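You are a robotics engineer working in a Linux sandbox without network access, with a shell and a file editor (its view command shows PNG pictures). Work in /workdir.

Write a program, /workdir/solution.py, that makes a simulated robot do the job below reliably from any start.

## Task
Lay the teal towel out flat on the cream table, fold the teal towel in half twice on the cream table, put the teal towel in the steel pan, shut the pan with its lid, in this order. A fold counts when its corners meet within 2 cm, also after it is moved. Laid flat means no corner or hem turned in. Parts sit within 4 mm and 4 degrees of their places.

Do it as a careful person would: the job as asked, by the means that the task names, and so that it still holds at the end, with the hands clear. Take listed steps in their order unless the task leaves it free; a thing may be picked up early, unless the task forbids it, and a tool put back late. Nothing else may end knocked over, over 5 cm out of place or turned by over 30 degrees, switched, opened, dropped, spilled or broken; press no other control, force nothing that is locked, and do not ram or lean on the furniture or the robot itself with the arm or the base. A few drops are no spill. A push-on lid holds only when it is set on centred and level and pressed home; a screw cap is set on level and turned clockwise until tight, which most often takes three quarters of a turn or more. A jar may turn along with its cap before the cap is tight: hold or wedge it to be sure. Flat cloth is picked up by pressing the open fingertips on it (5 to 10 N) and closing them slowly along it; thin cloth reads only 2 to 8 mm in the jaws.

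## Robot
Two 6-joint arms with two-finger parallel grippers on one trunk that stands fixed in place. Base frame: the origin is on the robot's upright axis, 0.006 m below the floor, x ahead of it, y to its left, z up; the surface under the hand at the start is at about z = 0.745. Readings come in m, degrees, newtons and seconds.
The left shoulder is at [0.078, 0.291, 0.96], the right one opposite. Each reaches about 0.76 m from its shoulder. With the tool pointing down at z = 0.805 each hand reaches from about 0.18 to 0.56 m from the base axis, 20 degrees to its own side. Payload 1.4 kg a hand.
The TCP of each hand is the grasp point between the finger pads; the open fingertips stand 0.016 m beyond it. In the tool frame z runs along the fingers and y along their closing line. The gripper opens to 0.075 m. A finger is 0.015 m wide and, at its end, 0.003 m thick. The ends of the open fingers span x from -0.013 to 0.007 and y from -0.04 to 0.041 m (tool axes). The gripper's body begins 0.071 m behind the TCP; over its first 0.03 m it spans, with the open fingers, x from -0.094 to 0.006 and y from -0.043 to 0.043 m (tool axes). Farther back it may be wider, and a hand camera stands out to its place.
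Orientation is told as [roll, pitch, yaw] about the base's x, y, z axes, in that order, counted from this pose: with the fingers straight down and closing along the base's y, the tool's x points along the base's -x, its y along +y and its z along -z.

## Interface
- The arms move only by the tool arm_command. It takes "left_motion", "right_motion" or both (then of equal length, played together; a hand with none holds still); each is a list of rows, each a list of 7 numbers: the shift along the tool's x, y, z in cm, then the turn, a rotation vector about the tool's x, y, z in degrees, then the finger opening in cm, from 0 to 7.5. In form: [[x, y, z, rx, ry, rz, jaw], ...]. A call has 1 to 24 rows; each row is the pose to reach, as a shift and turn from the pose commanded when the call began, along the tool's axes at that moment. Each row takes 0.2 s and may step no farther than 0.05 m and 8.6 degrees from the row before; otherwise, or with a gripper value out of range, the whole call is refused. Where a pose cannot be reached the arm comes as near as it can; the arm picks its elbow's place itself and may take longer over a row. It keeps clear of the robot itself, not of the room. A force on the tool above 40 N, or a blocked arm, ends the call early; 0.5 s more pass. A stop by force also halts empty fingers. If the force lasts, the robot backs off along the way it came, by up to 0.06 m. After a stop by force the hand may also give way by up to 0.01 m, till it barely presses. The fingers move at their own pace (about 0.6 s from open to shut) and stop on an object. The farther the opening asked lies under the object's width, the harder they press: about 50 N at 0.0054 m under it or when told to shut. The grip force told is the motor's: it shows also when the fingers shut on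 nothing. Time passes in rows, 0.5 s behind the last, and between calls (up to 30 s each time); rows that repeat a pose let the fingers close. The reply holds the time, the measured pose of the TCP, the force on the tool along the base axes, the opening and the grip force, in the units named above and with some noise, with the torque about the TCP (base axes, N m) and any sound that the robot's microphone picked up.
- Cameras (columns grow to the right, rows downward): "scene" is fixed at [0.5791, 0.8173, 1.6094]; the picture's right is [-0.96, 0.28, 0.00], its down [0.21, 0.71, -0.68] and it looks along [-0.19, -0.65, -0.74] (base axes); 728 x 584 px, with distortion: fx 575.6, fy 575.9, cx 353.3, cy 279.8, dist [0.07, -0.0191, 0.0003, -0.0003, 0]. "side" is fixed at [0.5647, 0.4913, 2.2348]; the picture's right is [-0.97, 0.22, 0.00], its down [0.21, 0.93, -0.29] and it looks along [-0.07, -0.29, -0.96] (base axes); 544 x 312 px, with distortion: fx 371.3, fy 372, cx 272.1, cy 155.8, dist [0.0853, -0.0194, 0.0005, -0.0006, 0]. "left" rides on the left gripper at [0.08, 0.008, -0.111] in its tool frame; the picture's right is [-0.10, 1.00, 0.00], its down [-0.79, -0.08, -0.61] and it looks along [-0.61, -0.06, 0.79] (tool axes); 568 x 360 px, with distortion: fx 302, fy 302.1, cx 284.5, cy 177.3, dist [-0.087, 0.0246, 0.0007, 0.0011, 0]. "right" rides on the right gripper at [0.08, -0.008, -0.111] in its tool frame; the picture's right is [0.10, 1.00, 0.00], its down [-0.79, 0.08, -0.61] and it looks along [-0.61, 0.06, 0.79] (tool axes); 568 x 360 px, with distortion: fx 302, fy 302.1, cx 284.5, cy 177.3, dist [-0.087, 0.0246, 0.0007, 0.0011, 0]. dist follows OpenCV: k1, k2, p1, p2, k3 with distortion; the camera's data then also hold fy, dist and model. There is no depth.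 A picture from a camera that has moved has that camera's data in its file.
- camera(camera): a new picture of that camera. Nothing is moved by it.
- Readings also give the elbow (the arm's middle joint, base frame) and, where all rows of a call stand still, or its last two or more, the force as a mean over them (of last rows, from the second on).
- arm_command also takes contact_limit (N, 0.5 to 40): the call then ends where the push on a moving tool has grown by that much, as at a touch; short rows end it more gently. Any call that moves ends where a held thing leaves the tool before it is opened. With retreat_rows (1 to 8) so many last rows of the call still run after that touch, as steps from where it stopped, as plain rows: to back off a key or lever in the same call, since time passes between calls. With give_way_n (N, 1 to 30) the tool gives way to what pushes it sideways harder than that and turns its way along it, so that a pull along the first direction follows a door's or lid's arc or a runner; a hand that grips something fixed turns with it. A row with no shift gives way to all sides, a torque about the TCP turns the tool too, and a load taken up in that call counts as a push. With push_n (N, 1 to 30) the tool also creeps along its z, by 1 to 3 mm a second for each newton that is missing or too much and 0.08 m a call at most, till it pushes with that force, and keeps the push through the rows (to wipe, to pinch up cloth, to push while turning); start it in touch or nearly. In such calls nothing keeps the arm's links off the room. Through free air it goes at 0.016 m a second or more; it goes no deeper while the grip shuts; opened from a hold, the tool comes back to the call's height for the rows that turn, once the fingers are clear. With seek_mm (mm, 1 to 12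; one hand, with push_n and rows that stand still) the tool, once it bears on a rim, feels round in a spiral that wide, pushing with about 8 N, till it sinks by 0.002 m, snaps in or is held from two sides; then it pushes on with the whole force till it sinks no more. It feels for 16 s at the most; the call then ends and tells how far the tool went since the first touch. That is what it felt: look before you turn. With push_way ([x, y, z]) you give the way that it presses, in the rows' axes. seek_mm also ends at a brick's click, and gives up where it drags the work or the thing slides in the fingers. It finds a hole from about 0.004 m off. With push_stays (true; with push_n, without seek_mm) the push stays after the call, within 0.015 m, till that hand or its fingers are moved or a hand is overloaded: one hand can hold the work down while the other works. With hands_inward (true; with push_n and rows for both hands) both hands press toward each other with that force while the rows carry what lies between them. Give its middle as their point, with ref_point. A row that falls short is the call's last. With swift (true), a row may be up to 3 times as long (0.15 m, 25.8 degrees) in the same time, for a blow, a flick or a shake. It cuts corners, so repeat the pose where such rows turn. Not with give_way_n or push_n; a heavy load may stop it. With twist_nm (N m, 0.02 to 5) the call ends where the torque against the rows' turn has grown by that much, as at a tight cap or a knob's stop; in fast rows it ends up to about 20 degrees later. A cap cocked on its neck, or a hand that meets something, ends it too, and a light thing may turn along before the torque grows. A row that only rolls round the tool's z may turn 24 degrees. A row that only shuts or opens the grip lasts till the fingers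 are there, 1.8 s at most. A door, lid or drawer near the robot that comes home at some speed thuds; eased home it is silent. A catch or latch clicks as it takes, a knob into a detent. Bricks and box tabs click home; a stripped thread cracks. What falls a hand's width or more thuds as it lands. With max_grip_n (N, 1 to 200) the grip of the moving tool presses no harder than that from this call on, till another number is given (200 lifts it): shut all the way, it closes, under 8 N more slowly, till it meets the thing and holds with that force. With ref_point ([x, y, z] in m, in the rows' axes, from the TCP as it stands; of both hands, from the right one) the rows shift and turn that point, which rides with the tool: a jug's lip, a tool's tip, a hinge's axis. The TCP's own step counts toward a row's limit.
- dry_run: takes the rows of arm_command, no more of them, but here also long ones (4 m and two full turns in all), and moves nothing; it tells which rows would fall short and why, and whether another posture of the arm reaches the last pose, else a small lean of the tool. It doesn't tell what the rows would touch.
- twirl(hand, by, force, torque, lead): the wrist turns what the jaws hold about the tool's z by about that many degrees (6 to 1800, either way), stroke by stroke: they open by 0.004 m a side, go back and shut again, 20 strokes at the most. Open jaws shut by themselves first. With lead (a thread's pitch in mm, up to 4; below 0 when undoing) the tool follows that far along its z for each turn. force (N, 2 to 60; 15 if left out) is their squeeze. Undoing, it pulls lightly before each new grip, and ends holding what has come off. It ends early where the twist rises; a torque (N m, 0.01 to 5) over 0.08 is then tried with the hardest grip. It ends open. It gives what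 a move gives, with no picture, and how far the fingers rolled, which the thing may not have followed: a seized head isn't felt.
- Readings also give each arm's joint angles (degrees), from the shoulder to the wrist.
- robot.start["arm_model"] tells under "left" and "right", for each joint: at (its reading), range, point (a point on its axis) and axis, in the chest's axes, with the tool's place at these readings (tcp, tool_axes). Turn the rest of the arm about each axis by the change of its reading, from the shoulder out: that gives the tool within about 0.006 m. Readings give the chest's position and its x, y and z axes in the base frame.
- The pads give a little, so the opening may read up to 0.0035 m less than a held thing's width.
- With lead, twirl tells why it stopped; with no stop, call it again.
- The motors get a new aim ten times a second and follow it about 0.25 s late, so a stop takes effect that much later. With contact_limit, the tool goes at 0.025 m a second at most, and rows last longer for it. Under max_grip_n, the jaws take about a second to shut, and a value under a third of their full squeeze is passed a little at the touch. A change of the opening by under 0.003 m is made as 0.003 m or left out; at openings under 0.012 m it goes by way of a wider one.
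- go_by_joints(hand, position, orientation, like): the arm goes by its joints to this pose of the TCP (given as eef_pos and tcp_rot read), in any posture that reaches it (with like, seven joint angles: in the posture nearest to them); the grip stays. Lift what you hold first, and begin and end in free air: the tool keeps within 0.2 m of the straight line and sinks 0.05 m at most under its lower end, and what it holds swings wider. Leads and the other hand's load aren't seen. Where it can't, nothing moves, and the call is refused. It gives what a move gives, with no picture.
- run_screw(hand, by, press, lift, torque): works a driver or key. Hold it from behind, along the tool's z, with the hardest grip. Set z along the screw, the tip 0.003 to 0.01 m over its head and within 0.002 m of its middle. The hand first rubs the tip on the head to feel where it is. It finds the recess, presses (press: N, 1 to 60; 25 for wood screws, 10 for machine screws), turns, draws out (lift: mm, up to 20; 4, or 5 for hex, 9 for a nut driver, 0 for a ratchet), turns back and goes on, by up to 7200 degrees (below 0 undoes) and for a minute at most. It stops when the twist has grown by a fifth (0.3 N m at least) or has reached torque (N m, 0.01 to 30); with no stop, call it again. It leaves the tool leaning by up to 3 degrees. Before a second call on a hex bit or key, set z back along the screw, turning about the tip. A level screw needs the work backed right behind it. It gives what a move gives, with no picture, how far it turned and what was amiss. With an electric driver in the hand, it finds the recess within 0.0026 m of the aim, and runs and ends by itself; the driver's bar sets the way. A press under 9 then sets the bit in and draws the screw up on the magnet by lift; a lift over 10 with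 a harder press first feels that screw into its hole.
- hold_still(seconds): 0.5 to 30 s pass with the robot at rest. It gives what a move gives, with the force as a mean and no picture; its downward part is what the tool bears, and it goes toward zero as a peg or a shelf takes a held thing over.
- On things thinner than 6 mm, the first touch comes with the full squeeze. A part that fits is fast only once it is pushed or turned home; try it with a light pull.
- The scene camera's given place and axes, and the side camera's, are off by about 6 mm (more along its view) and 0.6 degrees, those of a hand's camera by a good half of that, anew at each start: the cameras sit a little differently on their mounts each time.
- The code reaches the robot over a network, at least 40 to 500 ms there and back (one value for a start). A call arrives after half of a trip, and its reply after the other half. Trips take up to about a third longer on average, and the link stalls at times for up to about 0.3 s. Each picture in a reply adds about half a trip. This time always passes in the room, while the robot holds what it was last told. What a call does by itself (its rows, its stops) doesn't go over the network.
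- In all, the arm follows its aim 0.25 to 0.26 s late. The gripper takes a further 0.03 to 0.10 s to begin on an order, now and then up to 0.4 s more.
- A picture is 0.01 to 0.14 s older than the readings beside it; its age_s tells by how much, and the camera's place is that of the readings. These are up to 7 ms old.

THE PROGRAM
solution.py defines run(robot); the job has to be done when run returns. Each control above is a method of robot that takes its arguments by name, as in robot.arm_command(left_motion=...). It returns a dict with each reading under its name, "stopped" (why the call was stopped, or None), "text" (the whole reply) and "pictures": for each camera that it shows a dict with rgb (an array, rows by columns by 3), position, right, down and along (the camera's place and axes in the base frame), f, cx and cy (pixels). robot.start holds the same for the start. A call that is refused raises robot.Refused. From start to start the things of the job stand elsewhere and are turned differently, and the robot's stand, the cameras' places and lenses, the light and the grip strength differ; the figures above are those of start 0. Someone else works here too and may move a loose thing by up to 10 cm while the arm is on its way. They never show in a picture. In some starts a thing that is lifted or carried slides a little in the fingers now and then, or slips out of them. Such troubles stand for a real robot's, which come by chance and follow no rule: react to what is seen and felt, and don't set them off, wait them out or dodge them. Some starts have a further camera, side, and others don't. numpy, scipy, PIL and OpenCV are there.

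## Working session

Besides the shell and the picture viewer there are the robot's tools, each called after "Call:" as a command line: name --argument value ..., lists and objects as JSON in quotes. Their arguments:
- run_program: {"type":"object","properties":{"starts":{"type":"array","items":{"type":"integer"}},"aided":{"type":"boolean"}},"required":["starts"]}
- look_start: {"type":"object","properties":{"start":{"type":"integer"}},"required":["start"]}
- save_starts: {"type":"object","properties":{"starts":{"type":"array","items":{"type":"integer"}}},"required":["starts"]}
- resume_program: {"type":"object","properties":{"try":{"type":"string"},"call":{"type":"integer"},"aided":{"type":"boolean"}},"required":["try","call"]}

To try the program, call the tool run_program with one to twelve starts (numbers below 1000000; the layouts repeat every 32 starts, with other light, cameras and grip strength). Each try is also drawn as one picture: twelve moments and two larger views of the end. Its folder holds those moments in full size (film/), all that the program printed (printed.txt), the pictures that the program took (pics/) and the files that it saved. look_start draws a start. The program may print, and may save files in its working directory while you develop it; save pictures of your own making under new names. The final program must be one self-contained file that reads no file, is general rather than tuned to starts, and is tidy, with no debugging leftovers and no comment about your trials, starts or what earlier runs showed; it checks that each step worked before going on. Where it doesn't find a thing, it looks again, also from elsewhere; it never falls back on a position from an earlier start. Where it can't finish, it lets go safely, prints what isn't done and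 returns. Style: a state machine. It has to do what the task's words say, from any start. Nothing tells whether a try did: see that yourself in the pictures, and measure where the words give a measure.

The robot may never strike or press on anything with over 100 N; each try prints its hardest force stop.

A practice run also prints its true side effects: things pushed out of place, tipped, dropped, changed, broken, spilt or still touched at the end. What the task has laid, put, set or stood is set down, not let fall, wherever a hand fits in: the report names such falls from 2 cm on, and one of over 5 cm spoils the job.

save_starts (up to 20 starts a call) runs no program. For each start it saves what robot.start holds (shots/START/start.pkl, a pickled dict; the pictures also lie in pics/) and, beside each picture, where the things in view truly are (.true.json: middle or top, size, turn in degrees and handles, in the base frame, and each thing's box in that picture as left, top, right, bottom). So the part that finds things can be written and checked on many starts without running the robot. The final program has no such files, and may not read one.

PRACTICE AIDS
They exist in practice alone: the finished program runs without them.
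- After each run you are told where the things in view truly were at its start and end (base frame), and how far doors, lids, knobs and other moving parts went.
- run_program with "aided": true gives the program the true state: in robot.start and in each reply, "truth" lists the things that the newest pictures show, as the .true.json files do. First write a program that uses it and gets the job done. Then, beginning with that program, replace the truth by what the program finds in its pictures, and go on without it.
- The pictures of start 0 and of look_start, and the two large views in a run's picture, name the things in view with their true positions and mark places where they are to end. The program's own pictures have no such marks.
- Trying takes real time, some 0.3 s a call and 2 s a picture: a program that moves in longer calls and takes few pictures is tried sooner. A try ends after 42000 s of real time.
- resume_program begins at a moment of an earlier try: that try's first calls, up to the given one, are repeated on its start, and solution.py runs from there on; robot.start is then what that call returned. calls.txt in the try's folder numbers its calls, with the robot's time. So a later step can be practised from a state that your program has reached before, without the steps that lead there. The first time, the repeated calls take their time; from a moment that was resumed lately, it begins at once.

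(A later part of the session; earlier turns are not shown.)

```bash
cd /workdir && cat src/00_head.py src/10_geometry.py src/20_camera.py
```

```text
"""Spread a towel, fold it twice, lay it in a pan and shut the pan with its lid.

The job is a state machine (class Job, at the end). Every state looks before it acts, and the
state after it checks the result. Lengths are in metres, in the base frame; angles are in
radians unless a name or a comment says degrees.
"""
import itertools
from dataclasses import dataclass, replace
from functools import cached_property

import cv2
import numpy as np
from scipy import ndimage
from scipy.optimize import least_squares
from scipy.spatial.transform import Rotation

HANDS = ("left", "right")
OTHER = {"left": "right", "right": "left"}
SIDE = {"left": 1.0, "right": -1.0}
DEG = np.pi / 180
UP = np.array([0.0, 0.0, 1.0])


# ---------------------------------------------------------------- geometry

def unit(v):
    return v / np.maximum(np.linalg.norm(v, axis=-1, keepdims=True), 1e-9)


def length(v):
    return np.linalg.norm(v, axis=-1)


def heading(angle):
    return np.array([np.cos(angle), np.sin(angle)])


def bearing(v):
    return np.arctan2(v[..., 1], v[..., 0])


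def leftward(v):
    return np.stack([-v[..., 1], v[..., 0]], axis=-1)


def wrap(angle, period=2 * np.pi):
    return (angle + period / 2) % period - period / 2


def at_height(xy, z):
    xy = np.asarray(xy, float)[..., :2]
    return np.concatenate([xy, np.full(xy.shape[:-1] + (1,), z)], axis=-1)


def turn(vector):
    """Matrix of a rotation vector."""
    return cv2.Rodrigues(np.asarray(vector, float))[0]


def turn_vector(matrix):
    return Rotation.from_matrix(matrix).as_rotvec()


def rectangle(centre, angle, half):
    """Corners, anticlockwise."""
    u = heading(angle)
    signs = np.array([[1, 1], [-1, 1], [-1, -1], [1, -1]]) * half
    return np.asarray(centre)[:2] + signs @ np.array([u, leftward(u)])


def segment_distance(points, a, b):
    share = np.sum((points - a) * (b - a), -1) / np.maximum(np.sum((b - a) ** 2, -1), 1e-12)
    return length(points - a - np.clip(share, 0, 1)[..., None] * (b - a))


@dataclass
class Pose:
    """A place and, as columns, three axes."""
    p: np.ndarray
    axes: np.ndarray

    def to_base(self, points):
        return np.asarray(points) @ self.axes.T + self.p

    def from_base(self, points):
        return (np.asarray(points) - self.p) @ self.axes

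    def __matmul__(self, other):
        return Pose(self.to_base(other.p), self.axes @ other.axes)

    def inverse(self):
        return Pose(-self.p @ self.axes, self.axes.T)

    def shifted(self, by):
        return Pose(self.p + by, self.axes)

    def nudged(self, error):
        """Shifted by error[:3] and turned by error[3:], in its own axes."""
        return self @ Pose(error[:3], turn(error[3:]))

    def towards(self, other, share):
        return Pose(self.p + share * (other.p - self.p),
                    self.axes @ turn(share * turn_vector(self.axes.T @ other.axes)))

    @property
    def yaw(self):
        return bearing(self.axes[:, 0])


def level_pose(xy, z, yaw):
    return Pose(at_height(xy, z), turn(UP * yaw))


# ---------------------------------------------------------------- the robot's build

SHOULDER = {hand: np.array([0.06, 0.30 * SIDE[hand], 0.96]) for hand in HANDS}
SHOULDER_LINK, UPPER_ARM, WRIST_LINK = 0.02, 0.264, 0.074
FOREARM, FOREARM_BEND = np.hypot(0.245, 0.06), np.arctan2(0.06, 0.245)
WRIST_TO_TCP = np.array([0.044, 0.0, 0.1664])
FINGERTIP = 0.016
TIP = np.array([-0.003, 0.0, FINGERTIP])
JAW_OPEN = 0.075
TOOL_DOWN = np.diag([-1.0, 1.0, -1.0])
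# A posture: swing of the arm, shoulder, elbow, wrist pitch, wrist sway, roll.
POSTURE_LOW = np.array([-140, -60, 33, -88, -80, -118]) * DEG
POSTURE_HIGH = np.array([140, 110, 168, 88, 80, 118]) * DEG
# Balls (x, y, z, radius) that fill the hand, in the tool's axes.
HAND_BALLS = np.array([
    [-0.006, 0, -0.005, 0.016], [-0.018, 0, -0.035, 0.028], [-0.025, 0, -0.075, 0.036],
    [-0.063, 0, -0.080, 0.036], [-0.044, 0.045, -0.078, 0.028], [-0.044, -0.045, -0.078, 0.028],
    [-0.044, 0, -0.120, 0.036], [-0.044, 0, -0.166, 0.042], [0.005, 0, -0.125, 0.016],
    [0.040, 0, -0.120, 0.016], [0.082, 0, -0.115, 0.026]])
FINGER = np.array([[0.009, -0.003, 0.018], [0.009, 0.006, 0.018], [-0.015, -0.003, 0.018], [-0.075, -0.003, -0.06],
                   [-0.004, -0.003, -0.072], [-0.004, 0.029, -0.072], [-0.004, 0.033, -0.055], [-0.075, 0.033, -0.06]])
PALM = np.array([[-0.094, -0.062, -0.101], [0.0, 0.062, -0.063]])
DECK = np.array([[-0.08, -0.452, 0.80], [0.162, 0.452, 0.88]])
MAST = np.array([[-0.03, -0.03, 0.88], [0.03, 0.03, 1.45]])


def forward(hand, posture):
    """Pose of the TCP and the places of the arm's joints."""
    swing, shoulder, elbow, wrist, sway, roll = posture
    out = np.array([np.cos(swing), np.sin(swing), 0.0])
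    side = np.array([-out[1], out[0], 0.0])

    def dipped(angle):
        return np.cos(angle) * out - np.sin(angle) * UP

    fore = shoulder + elbow - np.pi / 2
    link, x = dipped(fore + wrist), dipped(fore + wrist + np.pi / 2)
    joints = np.cumsum([SHOULDER[hand] + SHOULDER_LINK * out, UPPER_ARM * dipped(shoulder - np.pi / 2),
                        FOREARM * dipped(fore - FOREARM_BEND), WRIST_LINK * link, -0.07 * x], axis=0)
    z = np.cos(sway) * link + np.sin(sway) * side
    y = np.cos(sway) * side - np.sin(sway) * link
    axes = np.array([np.cos(roll) * x + np.sin(roll) * y, np.cos(roll) * y - np.sin(roll) * x, z]).T
    return Pose(joints[3] + axes @ WRIST_TO_TCP, axes), joints


def posture_for(hand, pose):
    """The elbow-up posture for a pose; beyond reach, the stretched one."""
    x, z = pose.axes[:, 0], pose.axes[:, 2]
    wrist = pose.p - pose.axes @ WRIST_TO_TCP - SHOULDER[hand]
    swing = np.arctan2(wrist[1], wrist[0])
    out = np.array([np.cos(swing), np.sin(swing), 0.0])
    side = np.array([-out[1], out[0], 0.0])
    pitch, sway = np.arctan2(-z[2], z @ out), np.arcsin(np.clip(z @ side, -1, 1))
    ahead = wrist @ out - SHOULDER_LINK - WRIST_LINK * np.cos(pitch)
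    above = wrist[2] + WRIST_LINK * np.sin(pitch)
    span = np.hypot(ahead, above)
    rise = np.arctan2(above, ahead) + np.arccos(
        min(1.0, (UPPER_ARM ** 2 + span ** 2 - FOREARM ** 2) / (2 * UPPER_ARM * span)))
    fore = FOREARM_BEND - np.arctan2(above - UPPER_ARM * np.sin(rise), ahead - UPPER_ARM * np.cos(rise))
    link = np.cos(pitch) * out - np.sin(pitch) * UP
    roll = np.arctan2(x @ (np.cos(sway) * side - np.sin(sway) * link),
                      x @ (-np.sin(pitch) * out - np.cos(pitch) * UP))
    return np.array([swing, np.pi / 2 - rise, fore + rise, pitch - fore, sway, roll])


def slack(posture):
    """Angle left to the nearest end of a joint."""
    return min(np.min(posture - POSTURE_LOW), np.min(POSTURE_HIGH - posture))


def arm_balls(hand, posture):
    """Balls (x, y, z, radius) that fill the arm; those of the hand come first."""
    pose, joints = forward(hand, posture)
    share = np.linspace(0, 1, 6)[:, None]
    centres = np.vstack([pose.to_base(HAND_BALLS[:, :3]), joints[0] + share * (joints[1] - joints[0]),
                         joints[1] + 0.055 * UP * (1 - share) + share * (joints[2] - joints[1]), joints[4]])
    return np.column_stack([centres, np.r_[HAND_BALLS[:, 3], np.full(13, 0.046)]])


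def ball_gap(first, second):
    return np.min(length(first[:, None, :3] - second[None, :, :3]) - first[:, None, 3] - second[None, :, 3])


def box_gap(centres, radii, box):
    return np.min(length(centres - np.clip(centres, *box)) - radii)


def box_corners(box, count=2):
    """The corners of a box, or a finer grid in it."""
    return np.array(list(itertools.product(*np.linspace(*box, count).T)))


# ---------------------------------------------------------------- pictures

class Picture:
    """A picture with its lens and the pose of its camera (axes: right, down, along)."""

    def __init__(self, name, data):
        self.name = name
        self.rgb = np.asarray(data["rgb"], np.uint8)
        self.focal = np.array([data["f"], data.get("fy", data["f"])], float)
        self.middle = np.array([data["cx"], data["cy"]], float)
        self.dist = np.asarray(data.get("dist", np.zeros(5)), float)
        axes = np.column_stack([data["right"], data["down"], data["along"]])
        self.told = Pose(np.asarray(data["position"], float), turn(turn_vector(axes)))
        self.camera = self.told
        self.posture = None
        self.hidden = np.zeros(self.rgb.shape[:2], np.uint8)

    def project(self, points, camera=None):
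        local = (camera or self.camera).from_base(points)
        x, y = np.moveaxis(local[..., :2] / np.maximum(local[..., 2:], 1e-3), -1, 0)
        k1, k2, p1, p2, k3 = self.dist
        r2 = np.minimum(x * x + y * y, 1.8)
        xy = np.clip(x * y, -1, 1)
        gain = 1 + r2 * (k1 + r2 * (k2 + r2 * k3))
        bent = np.stack([x * gain + 2 * p1 * xy + p2 * (r2 + 2 * np.minimum(x * x, 1.8)),
                         y * gain + 2 * p2 * xy + p1 * (r2 + 2 * np.minimum(y * y, 1.8))], axis=-1)
        return np.clip(bent * self.focal + self.middle, -2e4, 2e4)

    def rays(self, pixels):
        bent = (np.asarray(pixels, float).reshape(-1, 1, 2) - self.middle) / self.focal
        straight = cv2.undistortPoints(bent, np.eye(3), self.dist)[:, 0]
        return unit(at_height(straight, 1.0) @ self.camera.axes.T)

    def on_level(self, pixels, z):
        rays = self.rays(pixels)
        return self.camera.p + rays * (z - self.camera.p[2]) / np.minimum(rays[:, 2:], -1e-3)

    def hide_balls(self, balls):
        for ball, pixel, local in zip(balls, self.project(balls[:, :3]), self.camera.from_base(balls[:, :3])):
            if local[2] > 0.45 * length(local):
                radius = self.focal[0] * ball[3] * length(local) / local[2] ** 2
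                cv2.circle(self.hidden, pixel.round().astype(int).tolist(), int(radius), 1, -1)

    def hide_hull(self, points):
        local = self.camera.from_base(points)
        ahead = points[local[:, 2] > 0.4 * length(local)]
        if len(ahead) > 2:
            cv2.fillConvexPoly(self.hidden, cv2.convexHull(self.project(ahead).round().astype(np.int32)), 1)

    def hide_fingers(self, tool, jaw):
        """Mask the fingers and the body of a hand."""
        for side in (1, -1):
            self.hide_hull(tool.to_base((FINGER + [0, jaw / 2, 0]) * [1, side, 1]))
        self.hide_hull(tool.to_base(box_corners(PALM)))

    @cached_property
    def smooth(self):
        return cv2.GaussianBlur(self.rgb.astype(np.float32), (0, 0), 0.7)

    @cached_property
    def tealness(self):
        """How much more green and blue than red each pixel is, beyond the bright table's share."""
        red, green, blue = np.moveaxis(self.smooth + 6, 2, 0)
        ratio = np.log((green + blue) / 2 / red)
        bright = red >= 0.75 * np.percentile(red[::4, ::4], 96)
        return ratio - np.percentile(ratio[bright], 30)

    @cached_property
    def towel(self):
        """Mask of the teal pixels."""
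        _, green, blue = np.moveaxis(self.smooth + 6, 2, 0)
        sure = ((self.tealness > 0.5) & (np.abs(np.log(green / blue)) < 0.32)).astype(np.uint8)
        sure = cv2.morphologyEx(sure, cv2.MORPH_OPEN, disc(1))
        grown = ndimage.binary_dilation(sure, iterations=5, mask=self.tealness > 0.29).astype(np.uint8)
        return cv2.morphologyEx(grown, cv2.MORPH_CLOSE, disc(2))

    @cached_property
    def grey(self):
        return np.log(self.smooth.mean(axis=2) + 8)

    @cached_property
    def clear_grey(self):
        """Log brightness; not a number on the robot and on the towel."""
        return np.where(cv2.dilate(self.hidden | self.towel, disc(3)) > 0, np.float32(np.nan), self.grey)

    @cached_property
    def dark_lines(self):
        lines = cv2.morphologyEx(self.grey, cv2.MORPH_BLACKHAT, disc(9 if self.name in HANDS else 4))
        return np.where(np.isnan(self.clear_grey), np.float32(np.nan), lines)


def disc(radius):
    return cv2.getStructuringElement(cv2.MORPH_ELLIPSE, (2 * radius + 1,) * 2)


def sample(image, pixels, outside=0.0):
    pixels = np.asarray(pixels, np.float32)
    values = cv2.remap(np.asarray(image, np.float32), pixels.reshape(-1, pixels.shape[-2], 2), None,
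                       cv2.INTER_LINEAR, borderValue=(outside,) * 3)
    return values.reshape(pixels.shape[:-1] + image.shape[2:])
```

```bash
cd /workdir && cat src/30_rigid.py src/35_outline.py src/40_calibration.py
```

```text
# ---------------------------------------------------------------- finding the lid and the pan

@dataclass(frozen=True)
class Frame:
    """The rectangle by which a thing is seen: half sides and height over the thing's foot."""
    half: tuple
    height: float
    dark_line: bool

    def points(self, count=24):
        """Points along the sides, and the direction of the side at each."""
        corners = at_height(rectangle([0, 0], 0, self.half), self.height)
        sides = np.roll(corners, -1, axis=0) - corners
        share = np.linspace(0.04, 0.96, count)[None, :, None]
        return (corners[:, None] + share * sides[:, None]).reshape(-1, 3), np.repeat(unit(sides), count, axis=0)


FRAMES = {"lid": Frame((0.107, 0.142), 0.0025, True), "pan": Frame((0.112, 0.147), 0.060, False)}
PAN_FLOOR = Frame((0.109, 0.144), 0.003, False)
OUTER_HALF = np.array([0.115, 0.150])
SOLIDS = [(name, np.array([[-x, -y, 0], [x, y, z]])) for name, x, y, z in
          (("pan", 0.113, 0.148, 0.06), ("lid", 0.115, 0.150, 0.01), ("lid", 0.014, 0.014, 0.04))]


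def plan_grid(centre, angle, reach, cell):
    """A turned square of places on the table."""
    steps = np.arange(-reach, reach, cell)
    u = heading(angle)
    return np.asarray(centre)[:2] + steps[None, :, None] * u + steps[:, None, None] * leftward(u)


def side_scores(plan, half, dark_line):
    """For each cell as the middle: how well two sides along the rows show (half: in cells)."""
    before, after = np.roll(plan, 3 if dark_line else 1, axis=0), np.roll(plan, -3 if dark_line else -1, axis=0)
    if dark_line:
        line = (np.minimum(before, after) - plan) / 0.3
    else:
        along = np.abs(np.roll(plan, 1, axis=1) - np.roll(plan, -1, axis=1))
        line = (np.abs(before - after) - 1.5 * along - 0.02) / 0.15
    line = cv2.dilate(np.nan_to_num(np.clip(line, 0, 1), nan=0.25), np.ones((2, 1), np.uint8))
    side = cv2.blur(line, (2 * half[0] - 3, 2), anchor=(-1, 0))
    return (np.roll(side, half[1], axis=0) + np.roll(side, -half[1], axis=0)) / 2


def search_frame(picture, name, table_z, centre=(0.45, 0.0), reach=0.95, avoid=None):
    """The best place for the lid or the pan in one picture, and a score from 0 to 1."""
    frame, cell = FRAMES[name], 0.003
    grey = picture.clear_grey.copy()
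    if avoid is not None:
        outline = at_height(rectangle(avoid.p, avoid.yaw, OUTER_HALF + 0.01), avoid.p[2])
        cv2.fillConvexPoly(grey, picture.project(outline).astype(np.int32), np.nan)
    grid = plan_grid(centre, 0, reach, cell)
    levels = [(frame.height, 1.0)] if frame.dark_line else [(frame.height, 0.7), (0.002, 0.3)]
    plans = [sample(grey, picture.project(at_height(grid, table_z + z)), np.nan) for z, _ in levels]
    middle, best = reach / cell, (0.0, None)
    cells = np.round(np.array(frame.half) / cell).astype(int).tolist()
    for angle in np.arange(0, 180, 3) * DEG:
        spin = cv2.getRotationMatrix2D((middle, middle), angle / DEG, 1.0)
        score = 0
        for plan, (_, weight) in zip(plans, levels):
            spun = cv2.warpAffine(plan, spin, plan.shape, borderValue=np.nan)
            score = score + weight * np.sqrt(np.abs(side_scores(spun, cells, frame.dark_line)
                                                    * side_scores(cv2.transpose(spun), cells[::-1], frame.dark_line).T))
        _, top, _, (column, row) = cv2.minMaxLoc(score)
        if top > best[0]:
            place = level_pose(centre, table_z, angle).to_base([column * cell - reach, row * cell - reach, 0])
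            best = (top, level_pose(place, table_z, angle))
    return best


@dataclass
class Sighting:
    """Where the points of a thing's frame were seen, each across its side only."""
    picture: Picture
    name: str
    points: np.ndarray
    pixels: np.ndarray
    normals: np.ndarray

    def misses(self, place, camera=None):
        return np.sum((self.picture.project(place.to_base(self.points), camera) - self.pixels) * self.normals, -1)


def sight_frame(picture, name, place, window, camera=None):
    """Look for the frame's sides within so many pixels of where they are expected."""
    frame = FRAMES[name]
    points, sides = frame.points()
    pixels = picture.project(place.to_base(points), camera)
    normals = leftward(unit(picture.project(place.to_base(points + 0.002 * sides), camera) - pixels))
    distance = length(place.to_base(points) - picture.camera.p)
    width = np.clip(picture.focal[0] * (0.005 if frame.dark_line else 0.002) / distance, 2.5, 10)[:, None]
    steps = np.arange(-window - 10, window + 10.1, 0.5)
    across = pixels[:, None] + steps[None, :, None] * normals[:, None]
    image = picture.dark_lines if frame.dark_line else picture.clear_grey
    profile = np.mean([sample(image, across + k * leftward(normals)[:, None], np.nan) for k in (-2, 0, 2)], axis=0)
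    response = profile if frame.dark_line else 8 * np.abs(np.gradient(profile, axis=1))
    ranked = np.nan_to_num(response) * (np.abs(steps) <= window) * (1 - 0.5 * np.abs(steps) / window)
    peak = np.argmax(ranked, axis=1)
    top = response[np.arange(len(peak)), peak][:, None]
    weights = np.where(np.abs(steps - steps[peak][:, None]) <= width, np.maximum(response - 0.4 * top, 0), 0)
    offset = np.sum(weights * steps, axis=1) / (np.sum(weights, axis=1) + 1e-9)
    seen = np.isfinite(offset) & (top[:, 0] > 0.15) & (ranked.max(axis=1) > 0)
    return Sighting(picture, name, points[seen], (pixels + offset[:, None] * normals)[seen], normals[seen])


def robust(misses, scale=1.0):
    """Residuals whose squares add up to a Cauchy loss."""
    return np.sign(misses) * scale * np.sqrt(np.log1p((misses / scale) ** 2))


def frame_response(picture, name, pixels, along):
    """How well a frame shows at these pixels (..., points, 2), with its sides running along."""
    if FRAMES[name].dark_line:
        lines = cv2.GaussianBlur(np.nan_to_num(np.minimum(picture.dark_lines, 0.6), nan=0.04), (0, 0), 2.5)
        return sample(lines, pixels, 0.04).mean(axis=-1)
    down, right = np.nan_to_num(np.gradient(picture.clear_grey))
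    size = np.hypot(right, down) + 1e-6
    gain = np.clip(size - 0.012, 0, 0.05) / size ** 2
    field = cv2.GaussianBlur(np.dstack([gain * (right ** 2 - down ** 2), gain * 2 * right * down]), (0, 0), 2.5)
    wanted = -np.stack([along[:, 0] ** 2 - along[:, 1] ** 2, 2 * along[:, 0] * along[:, 1]], axis=-1)
    return np.sqrt(np.maximum(np.sum(sample(field, pixels) * wanted, axis=-1), 0)).mean(axis=-1)


def visible_edges(picture, name, place):
    """Points on a thing's frame, for the pan also on its floor's border, and their sides' way in the picture."""
    points, sides = FRAMES[name].points(12)
    if name == "pan":
        floor, floor_sides = PAN_FLOOR.points(6)
        eye = place.from_base(picture.camera.p)
        at_rim = floor + (eye - floor) * (FRAMES[name].height - PAN_FLOOR.height) / (eye[2] - PAN_FLOOR.height)
        open_to_view = np.all(np.abs(at_rim[:, :2]) < FRAMES[name].half, axis=1)
        points, sides = np.vstack([points, floor[open_to_view]]), np.vstack([sides, floor_sides[open_to_view]])
    points, further = place.to_base(points), place.to_base(points + 0.002 * sides)
    return points, unit(picture.project(further) - picture.project(points))


@dataclass
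class Fix:
    """A camera's pose in a thing's axes as one picture shows it, and the covariance of its error."""
    picture: Picture
    name: str
    camera: Pose
    covariance: np.ndarray


def fix_camera(picture, name, place, doubt):
    """Find the camera's pose by a frame, if it is turned by no more than doubt (degrees) from the expected."""
    points, along = visible_edges(picture, name, place)
    steps = np.linspace(-doubt, doubt, 17) * DEG
    turns = np.array(list(itertools.product(steps, steps, steps[2:-2:2])))
    local = picture.camera.from_base(points) @ Rotation.from_rotvec(turns).as_matrix()
    scores = frame_response(picture, name, picture.project(picture.camera.to_base(local)), along)
    camera = picture.camera.nudged(np.r_[np.zeros(3), turns[np.argmax(scores)]])
    spread = np.repeat([0.005, 0.03], 3)
    for window in (9, 5, 3):
        sighting = sight_frame(picture, name, place, window, camera)
        fit = least_squares(lambda x: np.r_[robust(sighting.misses(place, camera.nudged(x * spread)), window / 4), x],
                            np.zeros(6))
        camera = camera.nudged(fit.x * spread)
    if np.sum(np.abs(sighting.misses(place, camera)) < 1) < 30:
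        return None
    slopes = fit.jac[:-6] / spread * (1.0 if FRAMES[name].dark_line else 0.5)
    return Fix(picture, name, place.inverse() @ camera, np.linalg.inv(slopes.T @ slopes + np.eye(6)))


def refine_place(pictures, name, place, windows=(6, 3, 2), free=False):
    """Fit a thing's place (if free, also its height and lean); gives it and the share of points that agree."""
    spread = np.array([0.02, 0.02, 0.01, 0.05, 0.05, 0.1] if free else [0.02, 0.02, 0, 0, 0, 0.1])
    sightings = []
    for window in windows:
        sightings = [sight_frame(picture, name, place, window) for picture in pictures]

        def residuals(x):
            moved = place.nudged(x * spread)
            return np.concatenate([robust(s.misses(moved), window / 3) for s in sightings] + [x])

        place = place.nudged(least_squares(residuals, np.zeros(6)).x * spread)
    agreeing = sum(np.sum(np.abs(s.misses(place)) < 1.5) for s in sightings)
    points = place.to_base(FRAMES[name].points()[0])
    in_view = sum(np.isfinite(sample(p.clear_grey, p.project(points), np.nan)).sum() for p in pictures)
    return place, agreeing / max(in_view, 30)


# ---------------------------------------------------------------- finding the towel

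CLOTH = 0.003


class Outline:
    """Where the towel covers the table, as some pictures show it."""

    CELL = 0.002

    def __init__(self, pictures, z, centre, reach):
        self.grid = plan_grid(centre, 0, reach, self.CELL)
        teal = bare = np.zeros(self.grid.shape[:2], bool)
        for picture in pictures:
            pixels = picture.project(at_height(self.grid, z))
            covered = sample(picture.towel, pixels) > 0.5
            teal = teal | covered
            bare = bare | (~covered & (sample(picture.hidden, pixels, 1.0) == 0))
        labels, count = ndimage.label(teal & ~bare)
        self.mask = labels == (np.argmax(np.bincount(labels.ravel())[1:]) + 1 if count else -1)
        self.unseen = ~teal & ~bare
        self.cells = self.grid[self.mask]
        self.area = len(self.cells) * self.CELL ** 2

    def corner(self, out, near=None, radius=0.06):
        """The point that sticks out farthest that way."""
        cells = self.cells if near is None else self.cells[length(self.cells - near[:2]) < radius]
        if len(cells) < 40:
            raise StepFailed("the towel isn't where it was expected")
        reach = cells @ unit(out)
        return cells[reach > reach.max() - 0.003].mean(axis=0) + 0.002 * unit(out)

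    def tip(self, out, near=None, radius=0.07):
        """A corner, and the way in which it points."""
        for _ in range(2):
            near, radius = self.corner(out, near, radius), 0.045
            out = unit(near - self.cells[length(self.cells - near) < radius].mean(axis=0))
        return near, out

    def edge(self, out, near):
        """Where the towel ends, going that way through a point."""
        aside, ahead = ((self.cells - near) @ np.column_stack([leftward(out), out])).T
        ahead = ahead[(np.abs(aside) < 0.01) & (np.abs(ahead) < 0.06)]
        if len(ahead) < 20:
            raise StepFailed("the towel isn't where it was expected")
        return near + out * np.sort(ahead)[-5]


# ---------------------------------------------------------------- self-calibration

TIP_CORNERS = np.array([[0.006, 0.039, FINGERTIP], [0.006, -0.039, FINGERTIP]])


class Calibration:
    """How far the joints and the cameras truly lie from what is told of them."""

    ARM_SPREAD = np.r_[np.array([0.6, 0.4, 0.4, 2, 2, 2]) * DEG, 0.002, 0.002, 0.002]
    MOUNT_SPREAD = np.array([0.003, 0.003, 0.006, 0.4 * DEG, 0.4 * DEG, 0.4 * DEG])
    PLAY = np.repeat([0.0015, 0.2 * DEG], 3)

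    def __init__(self, mounts):
        self.mounts = mounts
        self.joint_errors = {hand: np.zeros(6) for hand in HANDS}
        self.arm_shifts = {hand: np.zeros(3) for hand in HANDS}
        self.mount_errors = {name: np.zeros(6) for name in HANDS + ("scene",)}

    def true_pose(self, hand, read_posture):
        return forward(hand, read_posture + self.joint_errors[hand])[0].shifted(self.arm_shifts[hand])

    def read_posture(self, hand, true_pose):
        return posture_for(hand, true_pose.shifted(-self.arm_shifts[hand])) - self.joint_errors[hand]

    def mount(self, hand):
        return self.mounts[hand].nudged(self.mount_errors[hand])

    def camera(self, picture):
        if picture.name in HANDS:
            return self.true_pose(picture.name, picture.posture) @ self.mount(picture.name)
        return picture.told.nudged(self.mount_errors[picture.name])

    def find_fingertips(self, pictures):
        """Pairs of an open fingertip and its pixel; only the fingers are dark in all of a hand's pictures."""
        brightest = np.max([picture.smooth.mean(axis=2) for picture in pictures], axis=0)
        found = []
        for tip in TIP_CORNERS:
            left, top = pictures[0].project(tip, self.mounts[pictures[0].name]).astype(int) - 35
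            patch = brightest[top:top + 85, left:left + 70]
            labels, _ = ndimage.label(patch < (np.percentile(patch, 80) + np.percentile(patch[-15:], 10)) / 2)
            finger = labels[-1][labels[-1] > 0]
            if finger.size:
                rows, columns = np.nonzero(labels == np.bincount(finger).argmax())
                end = rows <= rows.min() + 1
                if rows.min() > 3 and end.sum() < 20:
                    found.append((tip, np.array([left + columns[end].mean(), top + rows.min() - 0.5])))
        return found

    def adopt(self, x):
        """Take on errors given in units of their spread. In mid reach the TCP is read nearly true."""
        for hand, errors in zip(HANDS, x[:30].reshape(2, 15)):
            arm = errors[:9] * self.ARM_SPREAD
            middle = Pose(np.array([0.4, 0.2 * SIDE[hand], 0.85]), TOOL_DOWN)
            self.joint_errors[hand] = arm[:6]
            self.arm_shifts[hand] = arm[6:] + middle.p - forward(hand, posture_for(hand, middle) + arm[:6])[0].p
            self.mount_errors[hand] = errors[9:] * self.MOUNT_SPREAD
        self.mount_errors["scene"] = x[30:36] * self.MOUNT_SPREAD * 1.7

    def fit(self, fixes, places, pictures):
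        """Fit all errors, the things' places and the table's height; gives the places and each fix's misfit."""
        tips = [(own[0], *found) for own in ([p for p in pictures if p.name == hand] for hand in HANDS) if own
                for found in self.find_fingertips(own)]
        weights = [np.linalg.inv(np.linalg.cholesky(fix.covariance + np.diag(self.PLAY ** 2) * (fix.picture.name in HANDS)))
                   for fix in fixes]

        def placed(x):
            return {name: places[name].nudged(np.r_[0.05 * shift[:2], 0.02 * x[36], 0, 0, 0.1 * shift[2]])
                    for name, shift in zip(places, x[37:].reshape(-1, 3))}

        def misfits(x):
            self.adopt(x)
            moved = placed(x)
            errors = [(moved[fix.name] @ fix.camera).inverse() @ self.camera(fix.picture) for fix in fixes]
            return np.array([weight @ np.r_[e.p, turn_vector(e.axes)] for weight, e in zip(weights, errors)])

        def residuals(x, scale):
            misfit = misfits(x)
            sizes = length(misfit)[:, None] + 1e-9
            return np.concatenate([(misfit * robust(sizes, scale) / sizes).ravel(), x]
                                  + [robust((p.project(tip, self.mount(p.name)) - pixel) / 1.5, scale) for p, tip, pixel in tips])

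        best = np.zeros(37 + 3 * len(places))
        for scale in (12, 3):
            best = least_squares(residuals, best, args=(scale,), max_nfev=25, ftol=1e-4).x
        remaining = length(misfits(best))
        for picture in pictures:
            picture.camera = self.camera(picture)
        return placed(best), remaining
```

```bash
cd /workdir && cat src/50_body.py src/60_world.py
```

```text
# ---------------------------------------------------------------- moving the arms

class StepFailed(Exception):
    """A step didn't work; the state machine looks again and retries."""


def tool_axes(yaw, lean=(0.0, 0.0)):
    """Fingers down, closing across the heading yaw, then leant so that they point towards lean."""
    return turn([lean[1], -lean[0], 0.0]) @ turn(UP * yaw) @ TOOL_DOWN


def rest_posture(hand, swing):
    """The arm drawn in, its hand high, swung outward by that angle."""
    return np.array([SIDE[hand] * swing, -8 * DEG, 102 * DEG, 80 * DEG, 0.0, 0.0])


def posture_is_free(hand, posture, margin=3 * DEG):
    """Within the joints' ranges and clear of the robot's trunk and of the arm's own links."""
    if slack(posture) < margin:
        return False
    balls = arm_balls(hand, posture)
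    own, upper = balls[:len(HAND_BALLS)], balls[len(HAND_BALLS):len(HAND_BALLS) + 6]
    return min(box_gap(own[:, :3], own[:, 3], DECK), box_gap(balls[:, :3], balls[:, 3], MAST),
               ball_gap(own, upper)) > 0.012


def tip_pose(point, axes):
    """The pose that has the middle of the fingertips at the point."""
    return Pose(np.asarray(point, float) - axes @ TIP, axes)


def reaching_pose(hand, point, yaw):
    """The fingertips at the point, the hand leant away from its shoulder no more than it needs; None if out of reach."""
    out = unit((point - SHOULDER[hand])[:2])
    yaw = bearing(out) + np.clip(wrap(yaw - bearing(out)), -100 * DEG, 100 * DEG)
    for lean in np.r_[0:106:3, -3:-40:-3] * DEG:
        pose = tip_pose(point, tool_axes(yaw, lean * out))
        if posture_is_free(hand, posture_for(hand, pose)):
            return pose
    return None


def arms_gap(postures):
    return ball_gap(*(arm_balls(hand, postures[hand]) for hand in HANDS))


class Body:
    """The robot's controls, in true poses: the calibration is applied both ways."""

    ROW_SHIFT, ROW_TURN, ROWS_A_CALL = 0.047, 8.2 * DEG, 24
    LAG_SHIFT, LAG_TURN = 0.004, 0.6 * DEG

    def __init__(self, robot):
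        self.robot = robot
        self.readings = robot.start
        self.aim = {hand: self.read_pose(hand) for hand in HANDS}
        self.jaw = {hand: min(self.opening(hand), JAW_OPEN) for hand in HANDS}
        self.lenses = {name: Picture(name, robot.start["pictures"][name]) for name in HANDS + ("scene",)}
        self.calibration = Calibration({hand: self.aim[hand].inverse() @ self.lenses[hand].told for hand in HANDS})

    def read_pose(self, hand):
        spin = Rotation.from_euler("xyz", self.readings[hand + "_tcp_rot"], degrees=True).as_matrix()
        return Pose(np.array(self.readings[hand + "_eef_pos"], float), spin @ TOOL_DOWN)

    def opening(self, hand):
        return float(self.readings[hand + "_opening"])

    def pose(self, hand):
        return self.calibration.true_pose(hand, posture_for(hand, self.read_pose(hand)))

    def tip(self, hand):
        return self.pose(hand).to_base(TIP)

    def yaw(self, hand):
        """The yaw that the hand would have if it were stood upright."""
        axes = self.aimed_pose(hand).axes
        lean = np.cross(axes[:, 2], -UP)
        return bearing(-turn(unit(lean) * np.arccos(np.clip(-axes[2, 2], -1, 1))) @ axes[:, 0])

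    def posture(self, hand):
        return posture_for(hand, self.pose(hand))

    def aimed_pose(self, hand):
        return self.calibration.true_pose(hand, posture_for(hand, self.aim[hand]))

    def aimed_posture(self, hand):
        return posture_for(hand, self.aimed_pose(hand))

    def as_read(self, hand, pose):
        posture = np.clip(self.calibration.read_posture(hand, pose), POSTURE_LOW, POSTURE_HIGH)
        if length(self.calibration.true_pose(hand, posture).p - pose.p) > 0.02:
            raise StepFailed("a place is out of reach")
        return forward(hand, posture)[0]

    def look(self, name):
        picture = Picture(name, self.robot.camera(camera=name)["pictures"][name])
        if name in HANDS:
            picture.posture = posture_for(name, picture.told @ self.calibration.mounts[name].inverse())
        picture.camera = self.calibration.camera(picture)
        for hand in HANDS:
            if hand != name:
                picture.hide_balls(arm_balls(hand, self.posture(hand)))
            picture.hide_fingers(self.pose(hand), self.opening(hand))
        for box in (DECK, MAST):
            picture.hide_hull(box_corners(box, 12))
        return picture

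    def move(self, paths, speed=1.0, **options):
        """As play, for paths that end in free air, where the readings show what the aim truly is."""
        done = self.play(paths, speed, **options)
        for hand in paths:
            read, aim = self.read_pose(hand), self.aim[hand]
            shift, twist = aim.p - read.p, turn_vector(read.axes.T @ aim.axes)
            self.aim[hand] = Pose(read.p + unit(shift) * min(length(shift), self.LAG_SHIFT),
                                  read.axes @ turn(unit(twist) * min(length(twist), self.LAG_TURN)))
        return done

    def play(self, paths, speed=1.0, **options):
        """Go through lists of (pose, jaw) for each hand; None keeps either. False if stopped on the way."""
        rows = {hand: [(self.aim[hand], self.jaw[hand])] for hand in paths}
        for leg in zip(*paths.values()):
            ends, count = {}, 1
            for hand, (pose, jaw) in zip(paths, leg):
                start, start_jaw = rows[hand][-1]
                end = start if pose is None else self.as_read(hand, pose)
                ends[hand] = (start, end, start_jaw, start_jaw if jaw is None else jaw)
                count = max(count, int(np.ceil(length(end.p - start.p) / (self.ROW_SHIFT * speed))),
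                            int(np.ceil(length(turn_vector(start.axes.T @ end.axes)) / (self.ROW_TURN * speed ** 0.5))))
            for hand, (start, end, start_jaw, end_jaw) in ends.items():
                rows[hand] += [(start.towards(end, share), start_jaw + share * (end_jaw - start_jaw))
                               for share in np.arange(1, count + 1) / count]
        total = len(next(iter(rows.values())))
        return all(self.send({hand: rows[hand][first:first + self.ROWS_A_CALL] for hand in rows}, options)
                   for first in range(1, total, self.ROWS_A_CALL))

    def send(self, rows, options):
        motions = {}
        for hand in rows:
            back = self.aim[hand].inverse()
            motions[hand + "_motion"] = [
                np.r_[100 * (back @ pose).p, turn_vector((back @ pose).axes) / DEG, np.clip(100 * jaw, 0, 7.5)].tolist()
                for pose, jaw in rows[hand]]
        try:
            self.readings = self.robot.arm_command(**motions, **options)
        except self.robot.Refused as refusal:
            raise StepFailed(f"a move was refused: {refusal}") from refusal
        stopped = self.readings["stopped"] or "out of reach" in self.readings["text"]
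        for hand in rows:
            if stopped:
                self.take_up_aim(hand, [(self.aim[hand], self.jaw[hand])] + rows[hand])
            else:
                self.aim[hand], self.jaw[hand] = rows[hand][-1]
        return not stopped

    def take_up_aim(self, hand, rows):
        """After a stop the aim lies on the rows' line, as far along as the tool got."""
        read = self.read_pose(hand)
        passed = [(a.towards(b, share), jaw) for (a, _), (b, jaw) in zip(rows, rows[1:]) for share in np.linspace(0, 1, 21)]
        pose, self.jaw[hand] = min(
            passed, key=lambda row: length(row[0].p - read.p) + 0.05 * np.linalg.norm(row[0].axes - read.axes))
        self.aim[hand] = read if "measured" in self.readings["text"] or length(pose.p - read.p) > 0.008 else pose

    def sink(self, hand, pose, jaw, heights=(0.03, 0.018, 0.008, 0.0), **options):
        """Come down to a pose step by step, each step making up for what the last one missed sideways."""
        offset = np.zeros(3)
        for index, height in enumerate(heights):
            if not self.play({hand: [(pose.shifted(offset + UP * height), jaw)]}, 0.25 if index else 0.7, **options):
                raise StepFailed("a hand was held up on its way down")
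            offset = np.clip(offset + 0.8 * at_height(pose.p - self.pose(hand).p, 0.0), -0.012, 0.012)

    def wait(self, seconds):
        self.readings = self.robot.hold_still(seconds=seconds)

    def route(self, goals):
        """Postures on the way to these, joint by joint; None if the robot would be in its own way."""
        now = {hand: self.aimed_posture(hand) for hand in HANDS}
        count = max(1, int(np.ceil(max(np.abs(goals[hand] - now[hand]).max() for hand in goals) / (14 * DEG))))
        steps = [{hand: now[hand] + share * (goals[hand] - now[hand]) for hand in goals}
                 for share in np.arange(1, count + 1) / count]
        return steps if all(arms_gap({**now, **step}) > min(0.01, arms_gap(now) - 0.002) for step in steps) else None

    def travel(self, goals, jaw=None, speed=1.0):
        """Go through free air to a posture for each hand, and make sure of getting there."""
        steps = self.route(goals)
        if steps is None:
            for hand in HANDS:
                self.follow(self.route({hand: rest_posture(hand, 10 * DEG)}) or [], None, speed)
            steps = self.route(goals)
        if steps is None or not self.follow(steps, jaw, speed):
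            raise StepFailed("an arm was held up on its way")
        for _ in range(3):
            astray = [hand for hand in goals if length(self.pose(hand).p - forward(hand, goals[hand])[0].p) > 0.012]
            if not astray:
                return
            self.follow([{hand: goals[hand] for hand in astray}], jaw, speed)
        raise StepFailed("a hand didn't reach its place")

    def follow(self, steps, jaw, speed):
        paths = {}
        for hand in steps[0] if steps else ():
            floor = min(self.aimed_pose(hand).p[2], forward(hand, steps[-1][hand])[0].p[2])
            poses = [forward(hand, step[hand])[0] for step in steps]
            paths[hand] = [(pose.shifted(UP * max(0.0, floor - pose.p[2])), jaw) for pose in poses]
        return not paths or self.move(paths, speed)


# ---------------------------------------------------------------- what is known of the table

class Scene:
    """The table, the lid and the pan, and the looks that keep their places up to date."""

    def __init__(self, body):
        self.body = body
        self.table_z = 0.74
        self.places = {}
        self.table = None

    def clear_view(self, points):
        """Draw the arms in so that the scene camera sees these points."""
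        camera = self.body.lenses["scene"].told.p
        goals = {}
        for hand in HANDS:
            def cost(swing):
                balls = arm_balls(hand, rest_posture(hand, swing))
                gaps = segment_distance(balls[:, None, :3], points[None], camera) - balls[:, 3:]
                return np.mean(gaps.min(axis=0) < 0.02) + 0.03 * abs(swing - 15 * DEG)

            goals[hand] = rest_posture(hand, min(np.arange(-30, 121, 15) * DEG, key=cost))
        self.body.travel(goals, JAW_OPEN)

    def viewpoints(self, hand, target, distances):
        """Free postures from which the hand's camera has the target between the open fingertips."""
        mount = self.body.calibration.mount(hand)
        sight = unit(np.array([0.008, 0, FINGERTIP]) - mount.p)
        found = []
        for yaw, ahead, aside, distance in itertools.product(np.arange(-140, 141, 20), (-24, -12, 0, 12, 24),
                                                             (-24, -12, 0, 12, 24), distances):
            axes = tool_axes(yaw * DEG, np.array([ahead, aside]) * DEG)
            pose = Pose(target - axes @ (mount.p + distance * sight), axes)
            if pose.p[2] > self.table_z + 0.13 and pose.p[0] < 0.62:
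                posture = posture_for(hand, pose)
                if posture_is_free(hand, posture, 7 * DEG):
                    found.append(posture)
        return found

    def view(self, hand, target, distance):
        """A picture of a place on the table, from as steeply above it as the hand gets."""
        body, target = self.body, at_height(target, self.table_z)
        options = [q for q in self.viewpoints(hand, target, (distance, 1.25 * distance))
                   if arms_gap({hand: q, OTHER[hand]: body.posture(OTHER[hand])}) > 0.05]

        def cost(posture):
            sight = (forward(hand, posture)[0] @ body.calibration.mount(hand)).p - target
            return length(unit(sight)[:2]) + length(sight) + 0.12 * length(posture - body.posture(hand))

        if options:
            body.travel({hand: min(options, key=cost)}, JAW_OPEN)
        return body.look(hand)

    def gap_to_things(self, pose, jaw):
        """How far a hand at this pose is from the pan and from the lid."""
        balls = np.vstack([HAND_BALLS[:2] + [0, side * jaw / 2, 0, -0.004] for side in (1, -1)] + [HAND_BALLS[2:]])
        return min(box_gap(self.places[name].from_base(pose.to_base(balls[:, :3])), balls[:, 3], box)
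                   for name, box in SOLIDS)

    def tour(self, hand, targets):
        """Pictures of each target from postures as unlike as can be."""
        chosen = []
        away = rest_posture(OTHER[hand], 70 * DEG)
        for target, count in targets:
            options = [q for q in self.viewpoints(hand, target, (0.36, 0.46, 0.6))
                       if arms_gap({hand: q, OTHER[hand]: away}) > 0.04]
            for _ in range(count if options else 0):
                chosen.append(max(options, key=lambda q: min([length((q - c) * [1, 1, 1, 1, 1.5, 1]) for c in chosen] + [2])
                                  - 3 * length(forward(hand, q)[0].p - target)))
        pictures = []
        while chosen:
            chosen.sort(key=lambda q: -np.abs(q - self.body.posture(hand)).max())
            self.body.travel({hand: chosen.pop(), OTHER[hand]: away}, JAW_OPEN)
            pictures.append(self.body.look(hand))
        return pictures

    def search(self):
        """Find the lid and the pan roughly, anywhere on the table."""
        area = at_height(plan_grid((0.42, 0), 0, 0.6, 0.1)[:, 3:10].reshape(-1, 2), self.table_z)
        self.clear_view(area)
        found = {}
        pictures = [self.body.look("scene")]
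        for swing in (-35, 0, 35, 70, None):
            for picture, name in itertools.product(pictures, FRAMES):
                score, place = search_frame(picture, name, self.table_z,
                                            avoid=found["lid"][1] if name == "pan" and "lid" in found else None)
                if score > found.get(name, (0.45,))[0]:
                    found[name] = (score, place)
            if swing is None or len(found) == 2 and min(score for score, _ in found.values()) > 0.55:
                break
            self.body.travel({hand: rest_posture(hand, swing * DEG) for hand in HANDS})
            pictures = [self.body.look(hand) for hand in HANDS]
        if len(found) < 2:
            raise StepFailed("the lid or the pan wasn't found")
        self.places = {name: place for name, (_, place) in found.items()}

    def calibrate(self):
        """Look at the lid and the pan with every camera, and fit one true frame to it all."""
        self.search()
        pictures = [self.body.look("scene")]
        for hand in HANDS:
            near, far = sorted((place.p for place in self.places.values()), key=lambda p: length(p - SHOULDER[hand]))
            pictures += self.tour(hand, [(far, 3), (near, 4)])
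        self.fit_to(pictures)

    def fit_to(self, pictures):
        """First by the lid, which is hard to mistake, then by both things."""
        fixes = []
        for names, doubt in ((["lid"], 8), (FRAMES, 4), (FRAMES, 1.5)):
            known = {fix.picture.name for fix in fixes} | {"scene"}
            for name in FRAMES:
                self.places[name], _ = refine_place(pictures[:1], name, self.places[name])
            fixes = [fix_camera(picture, name, self.places[name], doubt if picture.name in known else 8)
                     for picture in pictures for name in names
                     if picture.name == "scene" or length(picture.project(self.places[name].p) - picture.middle) < 150]
            fixes = [fix for fix in fixes if fix]
            if fixes:
                self.places, misfits = self.body.calibration.fit(fixes, self.places, pictures)
        self.table_z = self.places["lid"].p[2]
        self.misfits = [(f.picture.name[0] + f.name[0], round(m, 1)) for f, m in zip(fixes, misfits.tolist())]
```

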